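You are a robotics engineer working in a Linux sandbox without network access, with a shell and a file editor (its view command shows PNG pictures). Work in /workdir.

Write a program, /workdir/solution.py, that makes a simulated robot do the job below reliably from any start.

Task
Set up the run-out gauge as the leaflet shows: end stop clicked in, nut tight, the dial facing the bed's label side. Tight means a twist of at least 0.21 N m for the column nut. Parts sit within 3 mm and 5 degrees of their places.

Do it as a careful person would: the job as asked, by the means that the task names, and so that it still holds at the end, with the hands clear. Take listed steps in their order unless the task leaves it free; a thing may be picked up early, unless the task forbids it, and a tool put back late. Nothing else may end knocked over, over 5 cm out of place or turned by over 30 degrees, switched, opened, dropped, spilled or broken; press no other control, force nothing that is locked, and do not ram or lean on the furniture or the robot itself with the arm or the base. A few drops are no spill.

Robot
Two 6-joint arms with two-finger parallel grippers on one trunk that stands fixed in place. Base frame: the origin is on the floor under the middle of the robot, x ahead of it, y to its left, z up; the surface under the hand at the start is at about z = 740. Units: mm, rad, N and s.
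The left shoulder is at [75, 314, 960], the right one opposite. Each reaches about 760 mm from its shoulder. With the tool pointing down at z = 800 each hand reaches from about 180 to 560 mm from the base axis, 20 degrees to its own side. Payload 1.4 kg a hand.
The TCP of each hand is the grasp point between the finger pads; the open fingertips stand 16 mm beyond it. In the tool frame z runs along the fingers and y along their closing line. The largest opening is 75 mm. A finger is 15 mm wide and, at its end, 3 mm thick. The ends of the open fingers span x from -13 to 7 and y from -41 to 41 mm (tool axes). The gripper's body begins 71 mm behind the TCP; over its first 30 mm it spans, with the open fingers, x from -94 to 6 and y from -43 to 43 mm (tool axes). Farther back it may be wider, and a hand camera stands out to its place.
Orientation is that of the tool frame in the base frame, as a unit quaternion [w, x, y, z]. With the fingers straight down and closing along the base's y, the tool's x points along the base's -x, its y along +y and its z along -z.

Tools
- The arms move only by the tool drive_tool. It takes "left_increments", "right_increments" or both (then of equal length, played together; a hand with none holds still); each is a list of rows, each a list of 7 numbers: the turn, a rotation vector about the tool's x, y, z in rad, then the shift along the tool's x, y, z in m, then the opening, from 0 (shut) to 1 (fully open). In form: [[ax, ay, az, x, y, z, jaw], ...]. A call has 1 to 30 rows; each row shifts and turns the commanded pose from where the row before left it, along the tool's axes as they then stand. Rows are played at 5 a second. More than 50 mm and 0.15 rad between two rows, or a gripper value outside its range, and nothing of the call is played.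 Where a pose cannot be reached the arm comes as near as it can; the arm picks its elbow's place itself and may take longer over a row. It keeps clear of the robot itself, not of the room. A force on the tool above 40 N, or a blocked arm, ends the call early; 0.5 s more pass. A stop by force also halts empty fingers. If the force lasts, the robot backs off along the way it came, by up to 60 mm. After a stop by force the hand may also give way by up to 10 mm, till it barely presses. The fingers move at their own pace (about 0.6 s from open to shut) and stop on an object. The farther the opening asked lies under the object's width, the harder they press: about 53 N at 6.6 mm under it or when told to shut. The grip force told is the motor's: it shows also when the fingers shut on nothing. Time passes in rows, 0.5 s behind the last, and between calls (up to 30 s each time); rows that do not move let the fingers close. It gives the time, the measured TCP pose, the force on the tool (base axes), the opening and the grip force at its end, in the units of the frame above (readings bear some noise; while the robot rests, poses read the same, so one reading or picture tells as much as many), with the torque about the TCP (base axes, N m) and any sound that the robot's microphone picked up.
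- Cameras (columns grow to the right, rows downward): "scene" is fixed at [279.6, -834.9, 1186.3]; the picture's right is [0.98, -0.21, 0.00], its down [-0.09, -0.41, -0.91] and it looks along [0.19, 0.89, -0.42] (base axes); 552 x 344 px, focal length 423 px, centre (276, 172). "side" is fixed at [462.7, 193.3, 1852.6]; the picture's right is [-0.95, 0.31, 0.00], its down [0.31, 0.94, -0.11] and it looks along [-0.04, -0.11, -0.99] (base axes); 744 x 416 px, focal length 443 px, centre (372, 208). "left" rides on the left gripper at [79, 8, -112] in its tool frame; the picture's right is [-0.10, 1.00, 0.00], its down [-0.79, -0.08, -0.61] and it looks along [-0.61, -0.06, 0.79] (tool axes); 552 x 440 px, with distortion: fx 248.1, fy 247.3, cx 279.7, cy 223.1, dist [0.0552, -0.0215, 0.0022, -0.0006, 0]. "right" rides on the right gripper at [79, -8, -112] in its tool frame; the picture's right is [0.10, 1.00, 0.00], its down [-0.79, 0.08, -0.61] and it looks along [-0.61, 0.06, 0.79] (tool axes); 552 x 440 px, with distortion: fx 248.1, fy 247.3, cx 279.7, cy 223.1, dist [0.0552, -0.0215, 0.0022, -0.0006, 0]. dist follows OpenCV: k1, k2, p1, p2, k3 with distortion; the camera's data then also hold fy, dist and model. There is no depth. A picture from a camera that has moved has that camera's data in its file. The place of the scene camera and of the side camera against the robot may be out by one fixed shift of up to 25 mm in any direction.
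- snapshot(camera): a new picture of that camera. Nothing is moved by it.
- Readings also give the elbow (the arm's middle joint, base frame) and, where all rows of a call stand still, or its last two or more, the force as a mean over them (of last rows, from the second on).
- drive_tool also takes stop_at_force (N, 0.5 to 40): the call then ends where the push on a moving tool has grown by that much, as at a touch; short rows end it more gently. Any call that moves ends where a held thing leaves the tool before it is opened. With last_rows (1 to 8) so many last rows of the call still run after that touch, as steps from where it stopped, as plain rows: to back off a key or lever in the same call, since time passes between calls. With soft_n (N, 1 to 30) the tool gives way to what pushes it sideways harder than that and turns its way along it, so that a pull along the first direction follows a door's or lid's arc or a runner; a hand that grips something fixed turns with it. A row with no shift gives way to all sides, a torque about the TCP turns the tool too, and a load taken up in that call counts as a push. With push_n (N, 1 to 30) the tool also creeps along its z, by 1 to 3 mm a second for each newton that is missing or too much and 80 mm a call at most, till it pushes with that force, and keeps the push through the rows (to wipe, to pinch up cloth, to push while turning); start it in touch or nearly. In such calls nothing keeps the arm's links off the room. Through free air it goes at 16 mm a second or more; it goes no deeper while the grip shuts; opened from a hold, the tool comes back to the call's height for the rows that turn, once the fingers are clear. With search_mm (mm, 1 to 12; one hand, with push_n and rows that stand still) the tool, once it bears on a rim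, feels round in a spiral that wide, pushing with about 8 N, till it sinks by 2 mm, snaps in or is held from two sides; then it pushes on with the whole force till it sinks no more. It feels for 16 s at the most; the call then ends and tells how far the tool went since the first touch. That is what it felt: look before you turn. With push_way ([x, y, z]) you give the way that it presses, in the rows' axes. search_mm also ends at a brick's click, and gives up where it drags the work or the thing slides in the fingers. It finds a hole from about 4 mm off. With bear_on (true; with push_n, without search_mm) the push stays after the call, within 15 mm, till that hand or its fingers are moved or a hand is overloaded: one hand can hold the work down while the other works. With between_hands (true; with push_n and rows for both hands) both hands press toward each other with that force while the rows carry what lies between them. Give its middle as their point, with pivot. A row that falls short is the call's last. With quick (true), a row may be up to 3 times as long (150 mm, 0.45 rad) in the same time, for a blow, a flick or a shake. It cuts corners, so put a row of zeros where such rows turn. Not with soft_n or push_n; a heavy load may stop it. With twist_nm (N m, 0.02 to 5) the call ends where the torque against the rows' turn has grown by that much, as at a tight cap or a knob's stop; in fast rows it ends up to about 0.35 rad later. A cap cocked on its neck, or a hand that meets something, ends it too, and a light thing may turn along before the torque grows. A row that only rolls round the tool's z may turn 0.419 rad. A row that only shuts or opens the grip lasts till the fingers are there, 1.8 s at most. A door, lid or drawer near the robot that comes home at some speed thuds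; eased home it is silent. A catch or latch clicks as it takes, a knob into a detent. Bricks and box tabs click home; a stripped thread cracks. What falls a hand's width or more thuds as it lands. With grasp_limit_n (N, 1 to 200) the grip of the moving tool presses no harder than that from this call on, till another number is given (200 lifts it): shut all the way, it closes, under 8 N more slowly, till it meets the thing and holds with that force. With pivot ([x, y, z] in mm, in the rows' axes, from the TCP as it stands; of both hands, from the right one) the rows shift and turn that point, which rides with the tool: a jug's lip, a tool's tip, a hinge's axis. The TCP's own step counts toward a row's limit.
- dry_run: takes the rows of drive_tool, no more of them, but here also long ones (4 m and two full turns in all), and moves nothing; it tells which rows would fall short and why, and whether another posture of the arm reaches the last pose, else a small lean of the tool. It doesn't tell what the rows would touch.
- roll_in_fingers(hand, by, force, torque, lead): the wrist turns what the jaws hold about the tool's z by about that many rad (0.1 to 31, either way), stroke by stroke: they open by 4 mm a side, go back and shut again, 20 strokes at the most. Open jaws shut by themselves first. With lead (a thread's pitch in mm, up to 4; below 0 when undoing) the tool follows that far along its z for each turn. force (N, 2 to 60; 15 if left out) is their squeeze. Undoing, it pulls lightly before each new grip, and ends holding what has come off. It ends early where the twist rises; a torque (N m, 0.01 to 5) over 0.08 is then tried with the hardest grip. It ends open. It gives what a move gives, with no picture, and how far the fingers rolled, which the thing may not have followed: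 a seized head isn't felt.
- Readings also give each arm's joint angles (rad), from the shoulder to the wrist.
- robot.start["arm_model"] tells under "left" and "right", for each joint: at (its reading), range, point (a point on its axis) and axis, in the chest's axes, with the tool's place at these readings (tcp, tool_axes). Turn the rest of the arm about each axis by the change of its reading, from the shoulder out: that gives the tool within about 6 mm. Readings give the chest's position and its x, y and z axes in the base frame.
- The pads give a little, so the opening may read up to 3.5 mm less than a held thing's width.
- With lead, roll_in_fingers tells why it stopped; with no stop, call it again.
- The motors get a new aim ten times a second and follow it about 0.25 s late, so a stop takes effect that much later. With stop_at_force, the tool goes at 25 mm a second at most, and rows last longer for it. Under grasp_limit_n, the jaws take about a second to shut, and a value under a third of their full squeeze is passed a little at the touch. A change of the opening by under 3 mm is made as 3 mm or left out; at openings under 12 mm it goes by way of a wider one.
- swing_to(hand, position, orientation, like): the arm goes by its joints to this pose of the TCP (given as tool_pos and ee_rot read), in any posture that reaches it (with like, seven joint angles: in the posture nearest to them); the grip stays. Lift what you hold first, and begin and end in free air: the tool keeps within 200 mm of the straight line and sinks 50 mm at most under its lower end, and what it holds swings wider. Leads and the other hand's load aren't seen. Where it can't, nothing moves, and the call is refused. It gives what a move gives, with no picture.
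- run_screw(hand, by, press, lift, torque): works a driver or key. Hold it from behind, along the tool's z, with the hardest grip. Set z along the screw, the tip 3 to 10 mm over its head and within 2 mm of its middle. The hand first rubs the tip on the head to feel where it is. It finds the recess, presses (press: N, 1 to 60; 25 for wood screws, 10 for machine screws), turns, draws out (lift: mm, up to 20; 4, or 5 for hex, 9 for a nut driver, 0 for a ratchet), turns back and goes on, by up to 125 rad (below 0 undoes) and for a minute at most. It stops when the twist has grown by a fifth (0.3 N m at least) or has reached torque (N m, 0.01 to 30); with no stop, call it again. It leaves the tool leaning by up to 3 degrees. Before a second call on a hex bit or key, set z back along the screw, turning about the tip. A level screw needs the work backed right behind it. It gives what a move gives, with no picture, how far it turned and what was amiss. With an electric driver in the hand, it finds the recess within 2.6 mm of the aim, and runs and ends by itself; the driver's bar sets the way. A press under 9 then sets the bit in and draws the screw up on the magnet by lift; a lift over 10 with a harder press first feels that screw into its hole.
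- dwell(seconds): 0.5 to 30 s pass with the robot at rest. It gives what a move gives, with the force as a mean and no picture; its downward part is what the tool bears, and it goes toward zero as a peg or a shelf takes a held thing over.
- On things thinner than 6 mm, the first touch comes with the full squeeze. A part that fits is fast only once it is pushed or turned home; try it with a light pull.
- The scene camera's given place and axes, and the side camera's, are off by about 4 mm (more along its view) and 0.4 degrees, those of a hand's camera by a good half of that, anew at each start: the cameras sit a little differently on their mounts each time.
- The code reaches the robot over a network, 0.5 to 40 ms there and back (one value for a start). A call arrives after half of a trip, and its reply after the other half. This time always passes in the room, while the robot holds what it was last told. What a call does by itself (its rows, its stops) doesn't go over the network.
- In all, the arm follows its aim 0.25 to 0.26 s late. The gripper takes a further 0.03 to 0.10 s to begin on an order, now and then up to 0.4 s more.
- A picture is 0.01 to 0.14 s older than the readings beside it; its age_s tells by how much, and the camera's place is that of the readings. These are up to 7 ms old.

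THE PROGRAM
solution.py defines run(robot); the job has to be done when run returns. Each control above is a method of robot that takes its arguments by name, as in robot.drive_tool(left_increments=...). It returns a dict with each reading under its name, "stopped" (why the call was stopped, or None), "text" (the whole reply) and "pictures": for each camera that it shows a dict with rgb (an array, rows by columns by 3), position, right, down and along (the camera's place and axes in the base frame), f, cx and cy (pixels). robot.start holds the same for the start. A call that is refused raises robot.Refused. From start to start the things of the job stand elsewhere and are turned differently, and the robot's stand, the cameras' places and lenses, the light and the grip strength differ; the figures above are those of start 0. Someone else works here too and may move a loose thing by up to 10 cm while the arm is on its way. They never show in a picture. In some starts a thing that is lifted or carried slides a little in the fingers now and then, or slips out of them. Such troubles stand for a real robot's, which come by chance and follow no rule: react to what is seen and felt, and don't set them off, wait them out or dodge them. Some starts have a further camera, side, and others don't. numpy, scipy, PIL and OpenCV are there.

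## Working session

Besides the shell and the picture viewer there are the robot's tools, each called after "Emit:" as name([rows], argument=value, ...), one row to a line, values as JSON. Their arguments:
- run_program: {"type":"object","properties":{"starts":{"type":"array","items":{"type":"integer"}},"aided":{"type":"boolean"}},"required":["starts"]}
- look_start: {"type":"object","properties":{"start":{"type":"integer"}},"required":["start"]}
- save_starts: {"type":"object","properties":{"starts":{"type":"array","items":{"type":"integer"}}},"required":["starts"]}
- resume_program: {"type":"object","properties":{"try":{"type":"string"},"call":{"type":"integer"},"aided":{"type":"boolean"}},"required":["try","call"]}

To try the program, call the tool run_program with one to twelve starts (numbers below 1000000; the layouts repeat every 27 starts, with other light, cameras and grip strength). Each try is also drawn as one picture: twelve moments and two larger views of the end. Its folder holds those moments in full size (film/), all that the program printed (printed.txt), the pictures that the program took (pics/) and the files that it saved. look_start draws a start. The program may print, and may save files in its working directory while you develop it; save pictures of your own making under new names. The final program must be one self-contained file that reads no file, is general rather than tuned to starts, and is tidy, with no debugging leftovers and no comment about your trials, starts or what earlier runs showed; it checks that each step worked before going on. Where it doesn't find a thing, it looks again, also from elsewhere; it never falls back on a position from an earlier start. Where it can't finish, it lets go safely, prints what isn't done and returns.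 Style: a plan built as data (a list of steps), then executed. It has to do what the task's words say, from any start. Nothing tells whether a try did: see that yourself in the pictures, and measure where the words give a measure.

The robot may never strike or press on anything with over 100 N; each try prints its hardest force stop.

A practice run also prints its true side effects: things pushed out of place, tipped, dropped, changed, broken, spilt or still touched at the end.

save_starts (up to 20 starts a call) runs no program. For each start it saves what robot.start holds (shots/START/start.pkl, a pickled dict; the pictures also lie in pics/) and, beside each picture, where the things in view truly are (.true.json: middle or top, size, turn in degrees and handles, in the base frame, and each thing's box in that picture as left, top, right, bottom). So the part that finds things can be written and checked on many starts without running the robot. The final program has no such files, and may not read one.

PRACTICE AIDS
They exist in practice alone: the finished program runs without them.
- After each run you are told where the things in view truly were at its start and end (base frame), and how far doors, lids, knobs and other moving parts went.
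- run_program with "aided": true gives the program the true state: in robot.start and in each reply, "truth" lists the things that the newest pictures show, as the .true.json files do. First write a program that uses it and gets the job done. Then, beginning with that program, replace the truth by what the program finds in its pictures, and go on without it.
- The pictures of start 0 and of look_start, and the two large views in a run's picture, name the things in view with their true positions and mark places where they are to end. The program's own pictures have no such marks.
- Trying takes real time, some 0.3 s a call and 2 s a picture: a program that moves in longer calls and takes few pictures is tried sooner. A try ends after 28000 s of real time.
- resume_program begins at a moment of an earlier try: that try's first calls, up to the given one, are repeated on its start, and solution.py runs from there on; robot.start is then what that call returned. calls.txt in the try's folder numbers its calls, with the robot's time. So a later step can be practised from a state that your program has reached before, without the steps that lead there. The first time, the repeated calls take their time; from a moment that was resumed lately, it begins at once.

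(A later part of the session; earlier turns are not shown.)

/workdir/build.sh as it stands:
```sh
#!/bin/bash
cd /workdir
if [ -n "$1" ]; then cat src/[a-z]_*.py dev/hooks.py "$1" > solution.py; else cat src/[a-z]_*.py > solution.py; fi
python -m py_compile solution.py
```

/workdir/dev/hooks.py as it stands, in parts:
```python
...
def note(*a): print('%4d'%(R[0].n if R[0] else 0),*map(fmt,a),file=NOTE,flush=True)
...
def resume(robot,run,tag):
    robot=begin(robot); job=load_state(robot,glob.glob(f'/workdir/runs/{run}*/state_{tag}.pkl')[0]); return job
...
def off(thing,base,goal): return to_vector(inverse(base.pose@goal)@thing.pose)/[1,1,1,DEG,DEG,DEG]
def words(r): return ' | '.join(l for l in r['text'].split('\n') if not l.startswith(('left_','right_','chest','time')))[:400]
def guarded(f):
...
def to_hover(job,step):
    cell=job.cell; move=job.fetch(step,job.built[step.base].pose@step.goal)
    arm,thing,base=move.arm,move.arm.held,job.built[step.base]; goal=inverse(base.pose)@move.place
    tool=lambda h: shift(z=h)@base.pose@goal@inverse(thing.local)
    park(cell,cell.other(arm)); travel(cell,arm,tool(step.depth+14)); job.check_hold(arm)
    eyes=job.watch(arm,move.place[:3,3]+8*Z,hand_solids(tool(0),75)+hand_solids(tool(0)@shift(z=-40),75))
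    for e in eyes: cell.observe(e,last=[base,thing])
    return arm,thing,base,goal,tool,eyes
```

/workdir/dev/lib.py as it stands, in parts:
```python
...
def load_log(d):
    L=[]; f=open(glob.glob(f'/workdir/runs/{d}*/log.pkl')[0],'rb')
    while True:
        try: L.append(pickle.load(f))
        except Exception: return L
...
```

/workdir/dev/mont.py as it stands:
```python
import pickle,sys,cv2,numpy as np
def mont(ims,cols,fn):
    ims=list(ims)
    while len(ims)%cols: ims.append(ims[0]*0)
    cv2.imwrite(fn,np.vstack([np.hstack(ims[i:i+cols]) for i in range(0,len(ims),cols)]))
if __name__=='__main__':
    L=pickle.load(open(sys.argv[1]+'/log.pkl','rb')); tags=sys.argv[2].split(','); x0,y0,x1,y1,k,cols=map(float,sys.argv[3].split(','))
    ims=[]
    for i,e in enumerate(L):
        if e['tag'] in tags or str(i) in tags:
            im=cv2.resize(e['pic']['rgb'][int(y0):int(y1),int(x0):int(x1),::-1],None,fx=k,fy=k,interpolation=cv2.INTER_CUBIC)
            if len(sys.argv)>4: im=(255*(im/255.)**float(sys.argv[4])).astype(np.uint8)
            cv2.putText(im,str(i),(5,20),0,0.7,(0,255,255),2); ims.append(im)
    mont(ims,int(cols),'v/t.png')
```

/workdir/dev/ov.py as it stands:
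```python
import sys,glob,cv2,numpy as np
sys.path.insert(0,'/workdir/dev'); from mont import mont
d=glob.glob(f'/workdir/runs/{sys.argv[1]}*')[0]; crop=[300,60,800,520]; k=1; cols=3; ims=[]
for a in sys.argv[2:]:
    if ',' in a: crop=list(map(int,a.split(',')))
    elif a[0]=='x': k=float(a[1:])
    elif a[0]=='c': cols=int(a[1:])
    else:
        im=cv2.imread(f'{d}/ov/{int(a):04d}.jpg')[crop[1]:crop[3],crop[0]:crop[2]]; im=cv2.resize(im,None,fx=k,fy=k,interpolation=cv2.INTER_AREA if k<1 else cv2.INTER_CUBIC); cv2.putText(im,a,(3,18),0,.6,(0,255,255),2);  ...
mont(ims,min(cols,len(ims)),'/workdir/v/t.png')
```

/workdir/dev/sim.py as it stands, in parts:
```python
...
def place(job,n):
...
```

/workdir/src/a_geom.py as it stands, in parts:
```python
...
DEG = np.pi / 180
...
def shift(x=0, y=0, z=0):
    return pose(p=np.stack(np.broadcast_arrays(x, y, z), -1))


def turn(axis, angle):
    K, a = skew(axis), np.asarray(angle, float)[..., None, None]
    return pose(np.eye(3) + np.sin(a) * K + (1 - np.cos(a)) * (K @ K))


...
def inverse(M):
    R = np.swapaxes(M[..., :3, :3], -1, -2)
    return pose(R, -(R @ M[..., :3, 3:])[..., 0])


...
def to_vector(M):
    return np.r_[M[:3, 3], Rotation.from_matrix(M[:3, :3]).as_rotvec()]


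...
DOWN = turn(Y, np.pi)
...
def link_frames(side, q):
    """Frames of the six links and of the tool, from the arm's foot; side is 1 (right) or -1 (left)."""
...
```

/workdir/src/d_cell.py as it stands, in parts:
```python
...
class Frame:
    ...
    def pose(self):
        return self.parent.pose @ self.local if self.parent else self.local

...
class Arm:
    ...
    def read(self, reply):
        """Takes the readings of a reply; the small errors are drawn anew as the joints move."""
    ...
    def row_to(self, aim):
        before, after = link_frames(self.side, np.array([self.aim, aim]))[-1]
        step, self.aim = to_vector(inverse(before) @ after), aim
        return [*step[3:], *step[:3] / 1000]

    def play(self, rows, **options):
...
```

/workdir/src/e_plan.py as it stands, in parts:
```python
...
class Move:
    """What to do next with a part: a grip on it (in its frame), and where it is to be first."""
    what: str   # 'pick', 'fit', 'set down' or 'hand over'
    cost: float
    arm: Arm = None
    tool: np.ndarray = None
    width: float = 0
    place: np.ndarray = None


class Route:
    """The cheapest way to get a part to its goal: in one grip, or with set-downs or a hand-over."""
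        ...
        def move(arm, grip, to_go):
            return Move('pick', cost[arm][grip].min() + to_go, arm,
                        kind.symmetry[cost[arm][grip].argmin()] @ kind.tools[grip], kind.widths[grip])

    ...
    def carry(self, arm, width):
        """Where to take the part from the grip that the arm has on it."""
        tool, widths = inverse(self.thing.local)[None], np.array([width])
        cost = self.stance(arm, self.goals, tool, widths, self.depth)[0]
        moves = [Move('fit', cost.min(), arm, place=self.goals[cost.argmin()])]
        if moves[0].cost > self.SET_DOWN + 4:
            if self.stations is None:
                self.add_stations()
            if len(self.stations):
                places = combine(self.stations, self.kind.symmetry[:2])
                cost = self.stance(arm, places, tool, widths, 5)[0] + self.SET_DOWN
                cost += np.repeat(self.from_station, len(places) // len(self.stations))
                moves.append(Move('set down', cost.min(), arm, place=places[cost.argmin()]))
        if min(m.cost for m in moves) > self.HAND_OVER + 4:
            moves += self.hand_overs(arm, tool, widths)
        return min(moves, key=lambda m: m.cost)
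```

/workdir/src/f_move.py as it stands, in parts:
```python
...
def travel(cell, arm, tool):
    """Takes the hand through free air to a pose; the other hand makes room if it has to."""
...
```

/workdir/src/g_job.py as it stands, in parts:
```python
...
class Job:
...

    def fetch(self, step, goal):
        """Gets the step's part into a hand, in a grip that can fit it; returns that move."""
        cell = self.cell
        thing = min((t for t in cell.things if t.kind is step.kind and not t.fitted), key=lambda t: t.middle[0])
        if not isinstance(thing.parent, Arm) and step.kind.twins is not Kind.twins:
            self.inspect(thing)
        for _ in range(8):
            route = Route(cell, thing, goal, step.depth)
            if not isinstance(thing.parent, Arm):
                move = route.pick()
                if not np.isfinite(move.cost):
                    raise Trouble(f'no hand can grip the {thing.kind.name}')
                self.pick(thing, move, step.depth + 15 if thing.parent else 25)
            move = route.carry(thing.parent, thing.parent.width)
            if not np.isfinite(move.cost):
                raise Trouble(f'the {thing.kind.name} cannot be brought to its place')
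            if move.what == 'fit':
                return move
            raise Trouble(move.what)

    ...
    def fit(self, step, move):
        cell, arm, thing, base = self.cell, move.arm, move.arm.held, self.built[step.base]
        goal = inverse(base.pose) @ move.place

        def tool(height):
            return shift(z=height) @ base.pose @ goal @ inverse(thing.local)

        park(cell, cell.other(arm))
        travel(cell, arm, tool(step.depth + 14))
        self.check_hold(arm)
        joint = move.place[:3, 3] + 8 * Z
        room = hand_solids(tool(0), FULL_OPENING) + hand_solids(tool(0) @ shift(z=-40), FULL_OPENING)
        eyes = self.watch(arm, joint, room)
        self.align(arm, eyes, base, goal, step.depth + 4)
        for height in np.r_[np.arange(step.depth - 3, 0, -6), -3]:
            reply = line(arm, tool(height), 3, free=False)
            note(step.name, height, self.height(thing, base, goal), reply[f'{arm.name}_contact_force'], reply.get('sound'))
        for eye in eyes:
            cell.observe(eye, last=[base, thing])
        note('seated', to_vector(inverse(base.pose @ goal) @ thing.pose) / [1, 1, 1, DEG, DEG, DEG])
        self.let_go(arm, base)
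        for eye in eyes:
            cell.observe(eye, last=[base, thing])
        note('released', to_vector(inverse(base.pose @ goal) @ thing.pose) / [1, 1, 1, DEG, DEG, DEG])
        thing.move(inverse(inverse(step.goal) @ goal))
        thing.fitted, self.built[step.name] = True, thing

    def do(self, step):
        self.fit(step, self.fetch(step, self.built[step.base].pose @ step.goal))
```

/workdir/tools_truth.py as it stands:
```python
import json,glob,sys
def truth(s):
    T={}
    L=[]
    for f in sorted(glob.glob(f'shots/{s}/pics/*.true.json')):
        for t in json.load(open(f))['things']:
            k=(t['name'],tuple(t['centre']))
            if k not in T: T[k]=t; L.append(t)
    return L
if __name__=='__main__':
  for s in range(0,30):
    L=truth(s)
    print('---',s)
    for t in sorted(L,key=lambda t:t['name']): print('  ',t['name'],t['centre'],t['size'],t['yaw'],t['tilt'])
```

Emit:
resume_program(try="014_start3", call=20)

```text
start 3: the program ran to its end; ended at 254 s after 116 calls; force stops 0; side effects: runout stand is still touched; picture: runs/015_start3/film.png
truly, at the start (base frame, mm): gauge bed middle [443.0, 79.0, 763.0], turned -81.0 degrees; roller stand middle [481.0, 448.0, 760.0], turned -8.0 degrees; roller stand middle [293.0, 236.0, 760.0], turned -113.0 degrees; steel roller middle [412.0, 282.0, 775.0], turned -81.0 degrees; steel roller middle [458.0, 290.0, 775.0], turned -81.0 degrees; steel roller middle [503.0, 297.0, 775.0], turned -81.0 degrees; steel roller middle [548.0, 305.0, 775.0], turned -81.0 degrees; square column middle [546.0, -205.0, 808.0], turned -70.0 degrees; test bar middle [306.0, 61.0, 764.0], turned -85.0 degrees; dial arm middle [354.0, -113.0, 747.0], turned -175.0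 degrees; small dial indicator middle [416.0, -209.0, 749.0], turned -116.0 degrees; brass end stop middle [525.0, -146.0, 805.0], turned -70.0 degrees; column nut middle [300.0, -125.0, 747.0], turned 82.0 degrees; nylon bar rest middle [306.0, 61.0, 753.0], turned -85.0 degrees; nylon roller holder middle [480.0, 293.0, 760.0], turned -81.0 degrees; nylon gauge holder middle [546.0, -205.0, 761.0], turned -70.0 degrees
truly, at the end (base frame, mm): gauge bed middle [443.0, 79.0, 763.0], turned -81.0 degrees; roller stand middle [481.0, 448.0, 760.0], turned -8.0 degrees; roller stand middle [406.0, 151.0, 790.0], turned -81.0 degrees; steel roller middle [412.0, 282.0, 775.0], turned -81.0 degrees; steel roller middle [458.0, 290.0, 775.0], turned -81.0 degrees; steel roller middle [503.0, 297.0, 775.0], turned -81.0 degrees; steel roller middle [548.0, 305.0, 775.0], turned -81.0 degrees; square column middle [546.0, -205.0, 808.0], turned -70.0 degrees; test bar middle [306.0, 61.0, 764.0], turned -85.0 degrees; dial arm middle [354.0, -113.0, 747.0], turned -175.0 degrees; small dial indicator middle [416.0, -209.0, 749.0], turned -116.0 degrees; brass end stop middle [525.0, -146.0, 805.0], turned -70.0 degrees; column nut middle [300.0, -125.0, 747.0], turned 82.0 degrees; nylon bar rest middle [306.0, 61.0, 753.0], turned -85.0 degrees; nylon roller holder middle [480.0, 293.0, 760.0], turned -81.0 degrees; nylon gauge holder middle [546.0, -205.0, 761.0], turned -70.0 degrees
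```

```bash
cd /workdir; grep -v '   see' runs/015*/notes.txt | cut -c1-420
```

```text
   0 pick roller stand left cost 1.06 tilt 0 w 27.00 at [295.9 239.4 760.8]
  15 held, off plan [0.2 -0.1 0.2 -0.5 -0.3 0.4] opening 26.80
  27 before [-3.0 -4.8 17.3 -0.8 0.3 -0.4]
  28 18.8s left joints allow a turn about the tool's z of: [2.618, -1.396] | the left tool went since the first touch: [-0.7, 0.1, 0.4] [-1.6 1.1 6.9] [-5.0 -7.3 10.3 -2.5 1.6 -0.9]
  30 after [-5.4 -7.8 11.1 -2.5 1.8 -0.7]
  31 zero rows [-0.0 0.0 0.1] [-0.4 1.0 7.4]
  32 up16 [-1.7 1.5 1.2] [2.3 -1.3 -1.9]
  39 before [3.9 6.5 13.0 1.4 -0.8 -0.2]
  40 18.2s left joints allow a turn about the tool's z of: [2.618, -1.396] | the left tool went since the first touch: [-0.3, -0.3, -1.2] [-1.1 0.7 8.2] [3.2 4.7 8.9 -0.5 0.0 -0.0]
  42 after [2.6 4.1 10.1 -0.7 0.1 -0.1]
  43 zero rows [0.0 0.0 0.0] [-0.6 -0.2 7.6]
  44 up16 [-1.4 0.4 0.8] [-2.1 -0.3 -0.6]
  51 before [-2.6 -5.0 8.9 -0.8 0.5 0.1]
  52 18.6s left joints allow a turn about the tool's z of: [2.618, -1.396] | the left tool went since the first touch: [-0.3, 0.1, 0.0] [1.2 0.3 8.1] [-3.6 -4.5 -0.7 -0.6 0.8 -0.2]
  54 after [-3.4 -4.0 -0.5 -0.5 0.9 -0.1]
  55 zero rows [0.1 0.1 0.0] [-0.2 0.4 7.9]
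  56 up16 [-0.4 0.2 1.2] [4.2 -0.7 -1.5]
  63 before [2.5 -1.8 13.9 -0.4 -0.2 -0.4]
  64 18.5s left joints allow a turn about the tool's z of: [2.618, -1.571] | the left tool went since the first touch: [-0.6, 0.3, 0.0] [2.0 -0.2 10.4] [-0.1 -4.5 10.1 -1.8 1.8 -0.1]
  66 after [0.4 -4.3 10.5 -1.8 1.8 0.0]
  67 zero rows [-0.0 0.1 -0.1] [1.4 0.2 8.6]
  68 up16 [-2.0 1.3 0.6] [-1.4 0.3 -0.8]
  75 before [-0.3 3.9 10.6 0.4 -0.2 -0.2]
  76 17.5s left joints allow a turn about the tool's z of: [2.618, -1.396] | the left tool went since the first touch: [0.3, -0.5, -0.1] [-0.4 1.3 8.4] [-1.3 4.0 10.0 0.4 -0.3 -0.4]
  78 after [-0.9 3.6 10.4 0.3 -0.3 -0.3]
  79 zero rows [-0.0 -0.1 -0.0] [-0.5 -0.8 9.8]
  80 up16 [0.3 -0.0 0.6] [-0.3 0.2 -0.4]
  87 before [0.0 -0.9 10.4 0.1 -0.2 0.1]
  88 17.9s left joints allow a turn about the tool's z of: [2.618, -1.396] | the left tool went since the first touch: [-0.1, 0.2, 0.0] [1.5 -0.9 8.6] [-0.4 -0.6 9.4 -0.7 0.7 0.5]
  90 after [-0.4 -1.5 10.2 -0.8 0.8 0.7]
  91 zero rows [0.1 0.2 -0.2] [-0.5 0.0 8.1]
  92 up16 [-0.6 -0.1 1.0] [-0.3 -0.4 1.6]
  99 before [-1.0 -0.9 10.4 -0.3 -0.3 -0.2]
 100 17.8s left joints allow a turn about the tool's z of: [2.618, -1.396] | the left tool went since the first touch: [0.1, -0.7, 0.0] [-0.2 1.8 10.4] [-1.5 -0.8 9.7 -0.2 -0.3 0.4]
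 102 after [-1.4 -1.0 10.1 -0.2 -0.3 0.5]
 103 zero rows [0.1 -0.0 -0.0] [-0.1 1.3 10.6]
 104 up16 [-0.6 -0.1 1.0] [-0.8 0.5 0.1]
 111 before [-0.8 -0.3 10.3 -0.2 0.1 -0.1]
 112 17.8s left joints allow a turn about the tool's z of: [2.618, -1.396] | the left tool went since the first touch: [0.1, -0.4, 0.0] [1.3 0.5 8.7] [-1.6 -0.9 9.7 -0.3 0.3 -0.1]
 114 after [-1.4 -0.6 10.0 -0.3 0.2 -0.2]
 115 zero rows [0.0 0.0 0.0] [1.2 0.7 9.1]
 116 up16 [-0.6 -0.0 0.9] [1.3 0.6 0.1]
```

```bash
cd /workdir; sed -n '8,34p' runs/015*/notes.txt | cut -c1-110; python dev/ov.py 015 26 27 53 54 114 115
```

```text
  17    see l stand 0.75/0.90 d0.4
  19    see l bed 0.74/0.66 d0.9 stand 0.75/0.92 d0.1
  20    see r bed 0.72/0.79 d2.4 stand 0.79/0.66 d2.2
  26    see l bed 0.72/0.63 d1.9 stand 0.77/0.92 d0.1
  27    see r bed 0.71/0.73 d0.6 stand 0.78/0.67 d0.9
  27 before [-3.0 -4.8 17.3 -0.8 0.3 -0.4]
  28 18.8s left joints allow a turn about the tool's z of: [2.618, -1.396] | the left tool went since the firs
  29    see l bed 0.69/0.63 d2.7 stand 0.77/0.91 d0.1
  30    see r bed 0.71/0.68 d0.5 stand 0.78/0.66 d0.5
  30 after [-5.4 -7.8 11.1 -2.5 1.8 -0.7]
  31 zero rows [-0.0 0.0 0.1] [-0.4 1.0 7.4]
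  32 up16 [-1.7 1.5 1.2] [2.3 -1.3 -1.9]
  38    see l bed 0.76/0.63 d3.4 stand 0.76/0.91 d0.2
  39    see r bed 0.73/0.72 d0.4 stand 0.80/0.67 d0.8
  39 before [3.9 6.5 13.0 1.4 -0.8 -0.2]
  40 18.2s left joints allow a turn about the tool's z of: [2.618, -1.396] | the left tool went since the firs
  41    see l bed 0.70/0.63 d2.4 stand 0.76/0.91 d0.1
  42    see r bed 0.71/0.69 d0.4 stand 0.81/0.67 d0.7
  42 after [2.6 4.1 10.1 -0.7 0.1 -0.1]
  43 zero rows [0.0 0.0 0.0] [-0.6 -0.2 7.6]
  44 up16 [-1.4 0.4 0.8] [-2.1 -0.3 -0.6]
  50    see l bed 0.73/0.63 d1.1 stand 0.76/0.91 d0.1
  51    see r bed 0.71/0.67 d0.4 stand 0.79/0.68 d0.2
  51 before [-2.6 -5.0 8.9 -0.8 0.5 0.1]
  52 18.6s left joints allow a turn about the tool's z of: [2.618, -1.396] | the left tool went since the firs
  53    see l bed 0.72/0.61 d0.8 stand 0.72/0.91 d0.1
  54    see r bed 0.73/0.65 d0.2 stand 0.78/0.67 d0.4[ WARN:0@0.032] global loadsave.cpp:275 findDecoder imread_('/workdir/runs/015_start3/ov/0115.jpg'): can't open/read file: check file path/integrity
Traceback (most recent call last):
  File "/workdir/dev/ov.py", line 9, in <module>
    im=cv2.imread(f'{d}/ov/{int(a):04d}.jpg')[crop[1]:crop[3],crop[0]:crop[2]]; im=cv2.resize(im,None,fx=k,fy=k,interpolation=cv2.INTER_AREA if k<1 else cv2.INTER_CUBIC); cv2.putText(im,a,(3,18),0,.6,(0,255,255),2); ims.append(im)
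       ~~~~~~~~~~~~~~~~~~~~~~~~~~~~~~~~~~~~~~^^^^^^^^^^^^^^^^^^^^^^^^^^^^^^^^^
TypeError: 'NoneType' object is not subscriptable
```

View /workdir/v/t.png

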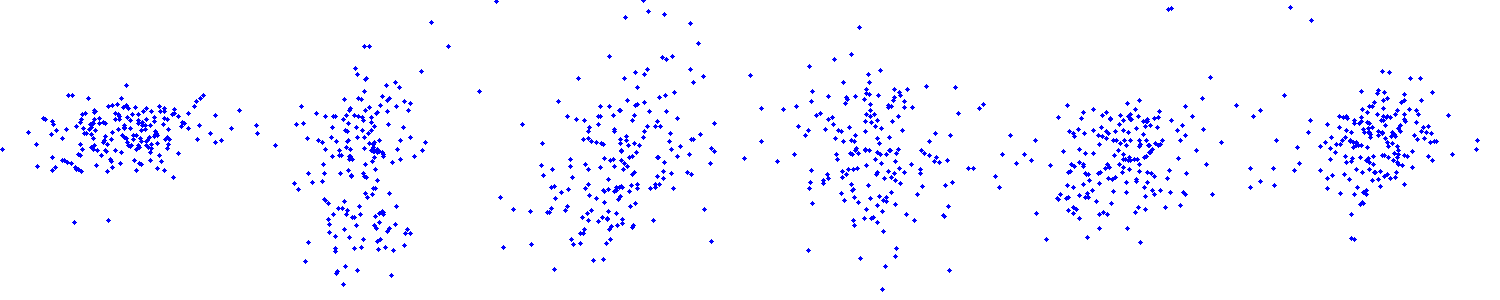

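```bash
cd /workdir; python dev/ov.py 015 27 53 54 x0.8
cat > /tmp/d.py <<'E'
exec(open('/workdir/dev/lib.py').read())
L=load_log('015'); prev=None
for i,(name,kw,r) in enumerate(L):
    if name=='drive_tool' and 'left_increments' in kw:
        p=np.array(r['left_tool_pos']); q=np.delete(r['left_joint angles'],2); M=link_frames(-1,q)[-1]
        rows=np.array(kw['left_increments'])
        if 16<=i<=25 or 33<=i<=37: print(i,len(rows),'cmd',(M[:3,:3]@rows[:,3:6].sum(0)*1000).round(1),(M[:3,:3]@rows[:,:3].sum(0)/DEG).round(1),'moved',(p-prev).round(1),(to_vector(M@inverse(PM))[3:]/DEG).round(1),'t',r['time'],r['left_contact_force'])
        prev=p; PM=M
print(L[21][2]['text'][:700])
E
python /tmp/d.py
```

```text
16 9 cmd [133.6 -41.5  10.7] [ 0.8  3.  32.7] moved [112.4 -81.8  16.9] [ 1.2  2.6 32.7] t 50.0 [-3.4, 0.6, -0.4]
21 1 cmd [ -1.5   1.2 -11.7] [ 0.8 -0.1 -0. ] moved [ -2.1   0.4 -10.6] [ 0.8  0.1 -0.1] t 55.8 [-4.5, 1.6, -0.1]
22 1 cmd [ 4.8 -0.3  4. ] [-1.  -0.3 -0.1] moved [ 5.  -0.4  2.8] [-0.7 -0.5  0.2] t 56.5 [3.3, -1.3, -1.5]
23 1 cmd [-5.7 -0.3 -2.7] [ 0.7  0.7 -0.1] moved [-3.2 -0.4 -1.2] [ 0.3  0.6 -0.2] t 57.2 [-0.1, -0.1, -0.6]
24 1 cmd [ 4.3 -2.6  5.6] [-0.7 -1.5 -0.1] moved [-0.1 -0.8  0. ] [-0.2 -0.2  0. ] t 58.0 [-3.0, 0.9, -0.9]
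25 1 cmd [ 5.4 -0.3  2.7] [ 0.  -1.  -0.3] moved [ 7.1 -2.7  4. ] [-0.3 -1.3 -0.2] t 58.7 [-2.0, 0.9, 0.4]
33 2 cmd [-11.8   4.2 -17.7] [2.  4.  1.1] moved [ -1.3  -0.1 -12.1] [1.3 1.7 0.8] t 81.3 [-2.0, -0.2, 1.7]
34 2 cmd [ 0.3  1.6 15.8] [-0.9 -0.2 -0.2] moved [0.2 1.  3.7] [-0.7 -0.2  0.2] t 82.2 [2.2, -1.6, -1.5]
35 1 cmd [-3.3 -0.1  7. ] [ 0.9  0.5 -0.6] moved [-1.3 -0.1  7.2] [ 0.4  0.5 -0.4] t 83.0 [2.0, 0.0, 0.8]
36 1 cmd [-1.3 -0.2  2.8] [0.2 0.3 0.6] moved [-13.2   4.7   3.2] [ 1.7  3.1 -0. ] t 83.7 [-3.3, 2.1, -1.6]
37 2 cmd [ 6.  -0.9 -1.7] [-1.6 -1.5  0. ] moved [ 6.  -0.9  0. ] [-1.2 -1.5  0.3] t 84.6 [2.6, -1.0, -1.0]
time: 55.8
left_tool_pos: [399.6, 153.8, 799.3]
left_ee_rot: [-0.022, -0.112, 0.993, -0.009]
left_contact_force: [-4.5, 1.6, -0.1]
left_torque: [-0.02, -0.02, -0.06]
left_grip_width: 26.8
left_finger_force: 57.3
left_joint angles: [0.328, 0.714, 0.0, 1.602, 0.857, 1.534, 0.55]
left_elbow: [243.0, 238.0, 1159.3]
right_tool_pos: [415.3, 18.4, 844.2]
right_ee_rot: [0.114, -0.355, 0.788, 0.49]
right_contact_force: [-0.9, -0.7, -0.4]
right_torque: [-0.04, 0.01, -0.01]
right_grip_width: 24.2
right_finger_force: 0.1
right_joint angles: [0.442, 0.81, 0.0, 1.517, 0.412, 0.567, -0.185]
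right_elbow: [250.9, -209.9, 1142.0]
left joints allow a turn about the tool's z of: [2.618, -1.396]
chest position: 
```

View /workdir/v/t.png

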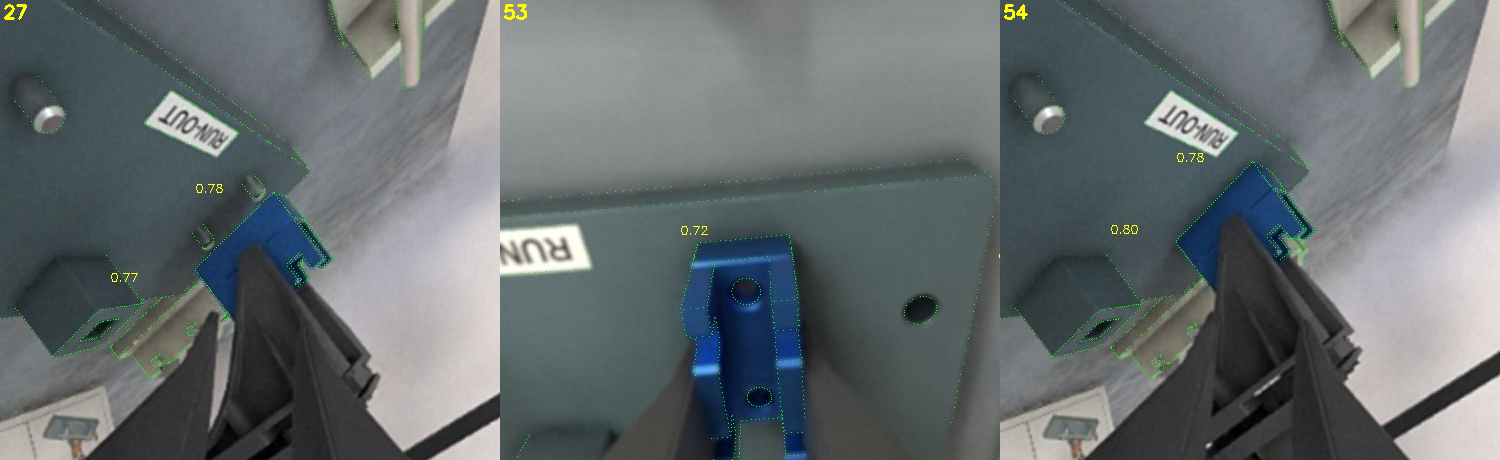

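```bash
cd /workdir
python - <<'E'
p='/workdir/src/e_plan.py'; s=open(p).read()
s=s.replace("""    place: np.ndarray = None
""","""    place: np.ndarray = None   # in the room, or for a fit in the frame of the goal
""")
s=s.replace("place=self.goals[cost.argmin()])]","place=self.kind.symmetry[cost.argmin()])]")
open(p,'w').write(s)
p='/workdir/src/g_job.py'; s=open(p).read()
s=s.replace("def fetch(self, step, goal):","def fetch(self, step):").replace("Route(cell, thing, goal, step.depth)","Route(cell, thing, self.built[step.base].pose @ step.goal, step.depth)")
s=s.replace("goal = inverse(base.pose) @ move.place","goal = step.goal @ move.place").replace("joint = move.place[:3, 3] + 8 * Z","joint = (base.pose @ goal)[:3, 3] + 8 * Z")
s=s.replace("thing.move(inverse(inverse(step.goal) @ goal))","thing.move(inverse(move.place))").replace("self.fetch(step, self.built[step.base].pose @ step.goal)","self.fetch(step)")
open(p,'w').write(s)
p='/workdir/dev/hooks.py'; s=open(p).read()
s=s.replace("job.fetch(step,job.built[step.base].pose@step.goal)","job.fetch(step)").replace("goal=inverse(base.pose)@move.place","goal=step.goal@move.place").replace("move.place[:3,3]+8*Z","(base.pose@goal)[:3,3]+8*Z").replace("startswith(('left_','right_','chest','time'))","startswith(('left','right','chest','time'))")
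open(p,'w').write(s)
E
cat > dev/r3.py <<'E'
@guarded
def run(robot):
    job=resume(robot,'014',0); cell=job.cell; arm=cell.arms[0]; rng=np.random.default_rng(0)
    for M in (shift(420,150,860)@turn(Z,-20*DEG)@DOWN, shift(560,100,870)@turn(Z,-25*DEG)@turn(Y,-30*DEG)@DOWN@turn(Z,30*DEG)):
        travel(cell,arm,M); q=arm.aim.copy(); P0=link_frames(-1,q)[-1]
        def go(qs,**kw):
            arm.play([arm.row_to(a) for a in qs],**kw); P=link_frames(-1,arm.angles)[-1]
            return np.r_[P[:3,3]-P0[:3,3],(arm.angles-q)/DEG]
        def report(name,f,n=8):
            E=np.array([f() for _ in range(n)]); note(name,'mean',E.mean(0)[:3],'sd',E.std(0)[:3],'joint mean',str(E.mean(0)[3:]),'sd',str(E.std(0)[3:]))
        d=np.array([1,-1.5,1,1,1,1])*DEG
        report('same way, 3 rows',lambda:go([q+1.5*d,q+1.5*d,q+d,q+.5*d,q]))
        report('same way, 12 rows',lambda:go([q+1.5*d]+[q+d*k/8 for k in range(12,-1,-1)]))
        report('dither 10',lambda:go([q+d*(-1)**k*k/9 for k in range(9,-1,-1)]))
        report('dither slow',lambda:go([q+d*(-1)**k*k/7*.8 for k in range(7,-1,-1) for _ in (0,1)]))
        report('tiny',lambda:go([q+rng.normal(0,1e-4,6)]))
        report('same way, force stop',lambda:go([q+1.5*d,q+1.5*d,q+d,q+.5*d,q],stop_at_force=30))
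        report('same way + 3 still',lambda:go([q+1.5*d,q+1.5*d,q+d,q+.5*d,q,q,q,q]))
E
./build.sh dev/r3.py
```

```text
(no output)
```

Emit:
resume_program(try="014_start3", call=20)

```text
start 3: the program ran to its end; ended at 297 s after 114 calls; force stops 0; side effects: none; picture: runs/016_start3/film.png
truly, at the start (base frame, mm): gauge bed middle [443.0, 79.0, 763.0], turned -81.0 degrees; roller stand middle [481.0, 448.0, 760.0], turned -8.0 degrees; roller stand middle [293.0, 236.0, 760.0], turned -113.0 degrees; steel roller middle [412.0, 282.0, 775.0], turned -81.0 degrees; steel roller middle [458.0, 290.0, 775.0], turned -81.0 degrees; steel roller middle [503.0, 297.0, 775.0], turned -81.0 degrees; steel roller middle [548.0, 305.0, 775.0], turned -81.0 degrees; square column middle [546.0, -205.0, 808.0], turned -70.0 degrees; test bar middle [306.0, 61.0, 764.0], turned -85.0 degrees; dial arm middle [354.0, -113.0, 747.0], turned -175.0 degrees; small dial indicator middle [416.0, -209.0, 749.0], turned -116.0 degrees; brass end stop middle [525.0, -146.0, 805.0], turned -70.0 degrees; column nut middle [300.0, -125.0, 747.0], turned 82.0 degrees; nylon bar rest middle [306.0, 61.0, 753.0], turned -85.0 degrees; nylon roller holder middle [480.0, 293.0, 760.0], turned -81.0 degrees; nylon gauge holder middle [546.0, -205.0, 761.0], turned -70.0 degrees
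truly, at the end (base frame, mm): gauge bed middle [443.0, 79.0, 763.0], turned -81.0 degrees; roller stand middle [481.0, 448.0, 760.0], turned -8.0 degrees; roller stand middle [293.0, 236.0, 760.0], turned -113.0 degrees; steel roller middle [412.0, 282.0, 775.0], turned -81.0 degrees; steel roller middle [458.0, 290.0, 775.0], turned -81.0 degrees; steel roller middle [503.0, 297.0, 775.0], turned -81.0 degrees; steel roller middle [548.0, 305.0, 775.0], turned -81.0 degrees; square column middle [546.0, -205.0, 808.0], turned -70.0 degrees; test bar middle [306.0, 61.0, 764.0], turned -85.0 degrees; dial arm middle [354.0, -113.0, 747.0], turned -175.0 degrees; small dial indicator middle [416.0, -209.0, 749.0], turned -116.0 degrees; brass end stop middle [525.0, -146.0, 805.0], turned -70.0 degrees; column nut middle [300.0, -125.0, 747.0], turned 82.0 degrees; leaflet middle [765.0, 157.0, 873.0], turned -82.0 degrees; nylon roller holder middle [480.0, 293.0, 760.0], turned -81.0 degrees; nylon bar rest middle [306.0, 61.0, 753.0], turned -85.0 degrees
```

```bash
cd /workdir; grep -v '   see' runs/016*/notes.txt | cut -c1-220
```

```text
   9 same way, 3 rows mean [-3.3 0.5 1.9] sd [0.7 0.5 0.5] joint mean [ 0.17 -0.94  1.14 -0.26  0.2   0.26] sd [0.07 0.19 0.26 0.19 0.09 0.17]
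  17 same way, 12 rows mean [-3.7 1.3 2.8] sd [0.5 0.8 0.7] joint mean [ 0.13 -1.16  1.27 -0.19  0.35  0.35] sd [0.1  0.15 0.26 0.2  0.07 0.16]
  25 dither 10 mean [-2.8 1.9 1.8] sd [0.3 0.7 0.9] joint mean [-0.12 -0.78  0.91 -0.03  0.01  0.15] sd [0.07 0.2  0.22 0.18 0.11 0.12]
  33 dither slow mean [-2.5 1.7 1.7] sd [0.7 0.5 0.4] joint mean [-0.15 -0.77  0.91 -0.11 -0.09  0.09] sd [0.05 0.12 0.21 0.11 0.1  0.06]
  41 tiny mean [-1.0 0.9 2.5] sd [0.0 0.0 0.0] joint mean [-0.19 -0.71  0.58 -0.11 -0.27  0.06] sd [0. 0. 0. 0. 0. 0.]
  49 same way, force stop mean [-3.8 0.9 3.9] sd [0.4 0.5 0.3] joint mean [ 0.09 -1.01  0.83  0.29  0.12  0.35] sd [0.05 0.19 0.28 0.29 0.13 0.08]
  57 same way + 3 still mean [-4.0 0.0 3.2] sd [0.7 0.3 0.3] joint mean [ 0.18 -1.17  1.22 -0.16  0.07  0.56] sd [0.07 0.19 0.26 0.18 0.11 0.11]
  66 same way, 3 rows mean [-2.6 0.8 2.4] sd [0.7 0.8 1.2] joint mean [ 0.14 -0.74  0.74  0.    0.46  0.54] sd [0.09 0.16 0.25 0.21 0.16 0.08]
  74 same way, 12 rows mean [-2.8 2.0 3.3] sd [1.1 1.2 1.2] joint mean [ 0.   -1.02  1.02 -0.06  0.31  0.28] sd [0.14 0.26 0.33 0.33 0.24 0.21]
  82 dither 10 mean [-2.3 4.3 1.3] sd [0.7 0.8 0.6] joint mean [-0.31 -0.88  1.16 -0.14  0.01 -0.09] sd [0.11 0.14 0.26 0.19 0.05 0.08]
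  90 dither slow mean [-2.6 4.7 1.4] sd [0.7 0.4 0.6] joint mean [-0.37 -0.94  1.25 -0.11 -0.06 -0.11] sd [0.06 0.2  0.34 0.26 0.12 0.14]
  98 tiny mean [-3.1 4.5 2.1] sd [0.3 0.3 0.1] joint mean [-0.29 -1.11  1.38 -0.12  0.1   0.09] sd [0.03 0.08 0.16 0.14 0.04 0.08]
 106 same way, force stop mean [-4.4 3.9 1.8] sd [0.8 0.7 0.8] joint mean [-0.16 -1.32  1.82 -0.35  0.1   0.09] sd [0.1  0.12 0.21 0.26 0.17 0.11]
 114 same way + 3 still mean [-4.6 5.2 1.8] sd [0.5 0.6 0.6] joint mean [-0.26 -1.38  1.87 -0.23  0.19  0.09] sd [0.06 0.11 0.17 0.29 0.14 0.08]
```

```bash
cd /workdir && wc -l src/* dev/* && cat build.sh
```

```text
   159 src/a_geom.py
   313 src/b_shape.py
   185 src/c_vision.py
   416 src/d_cell.py
   268 src/e_plan.py
    65 src/f_move.py
   222 src/g_job.py
    29 dev/armfit.py
   161 dev/ba.py
     9 dev/ba1.pkl
    12 dev/ba1.py
     8 dev/ba2.py
    27 dev/ba3.pkl
    20 dev/ba3.py
    24 dev/ba4.pkl
    13 dev/ba4.py
    11 dev/ba5.py
    27 dev/ba6.pkl
    20 dev/ba6.py
    10 dev/c1.py
    24 dev/draw.py
    15 dev/e1.py
    32 dev/e2.py
    34 dev/e3.py
    14 dev/e4.py
    14 dev/f1.py
    14 dev/g1.py
    43 dev/g2.py
     0 dev/geo.json
    65 dev/geo.py
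    42 dev/harness.py
    84 dev/hooks.py
    51 dev/kin.py
    46 dev/lib.py
    14 dev/mont.py
    10 dev/ov.py
    25 dev/p1.py
    12 dev/p2.py
   121 dev/poses19.pkl
     8 dev/r1.py
    16 dev/r2.py
    18 dev/r3.py
    12 dev/s1.py
    63 dev/sim.py
    25 dev/t1.py
    22 dev/t2.py
    14 dev/t3.py
    21 dev/t4.py
    15 dev/t5.py
    23 dev/t6.py
   143 dev/vis.py
  3039 total
#!/bin/bash
cd /workdir
if [ -n "$1" ]; then cat src/[a-z]_*.py dev/hooks.py "$1" > solution.py; else cat src/[a-z]_*.py > solution.py; fi
python -m py_compile solution.py
```

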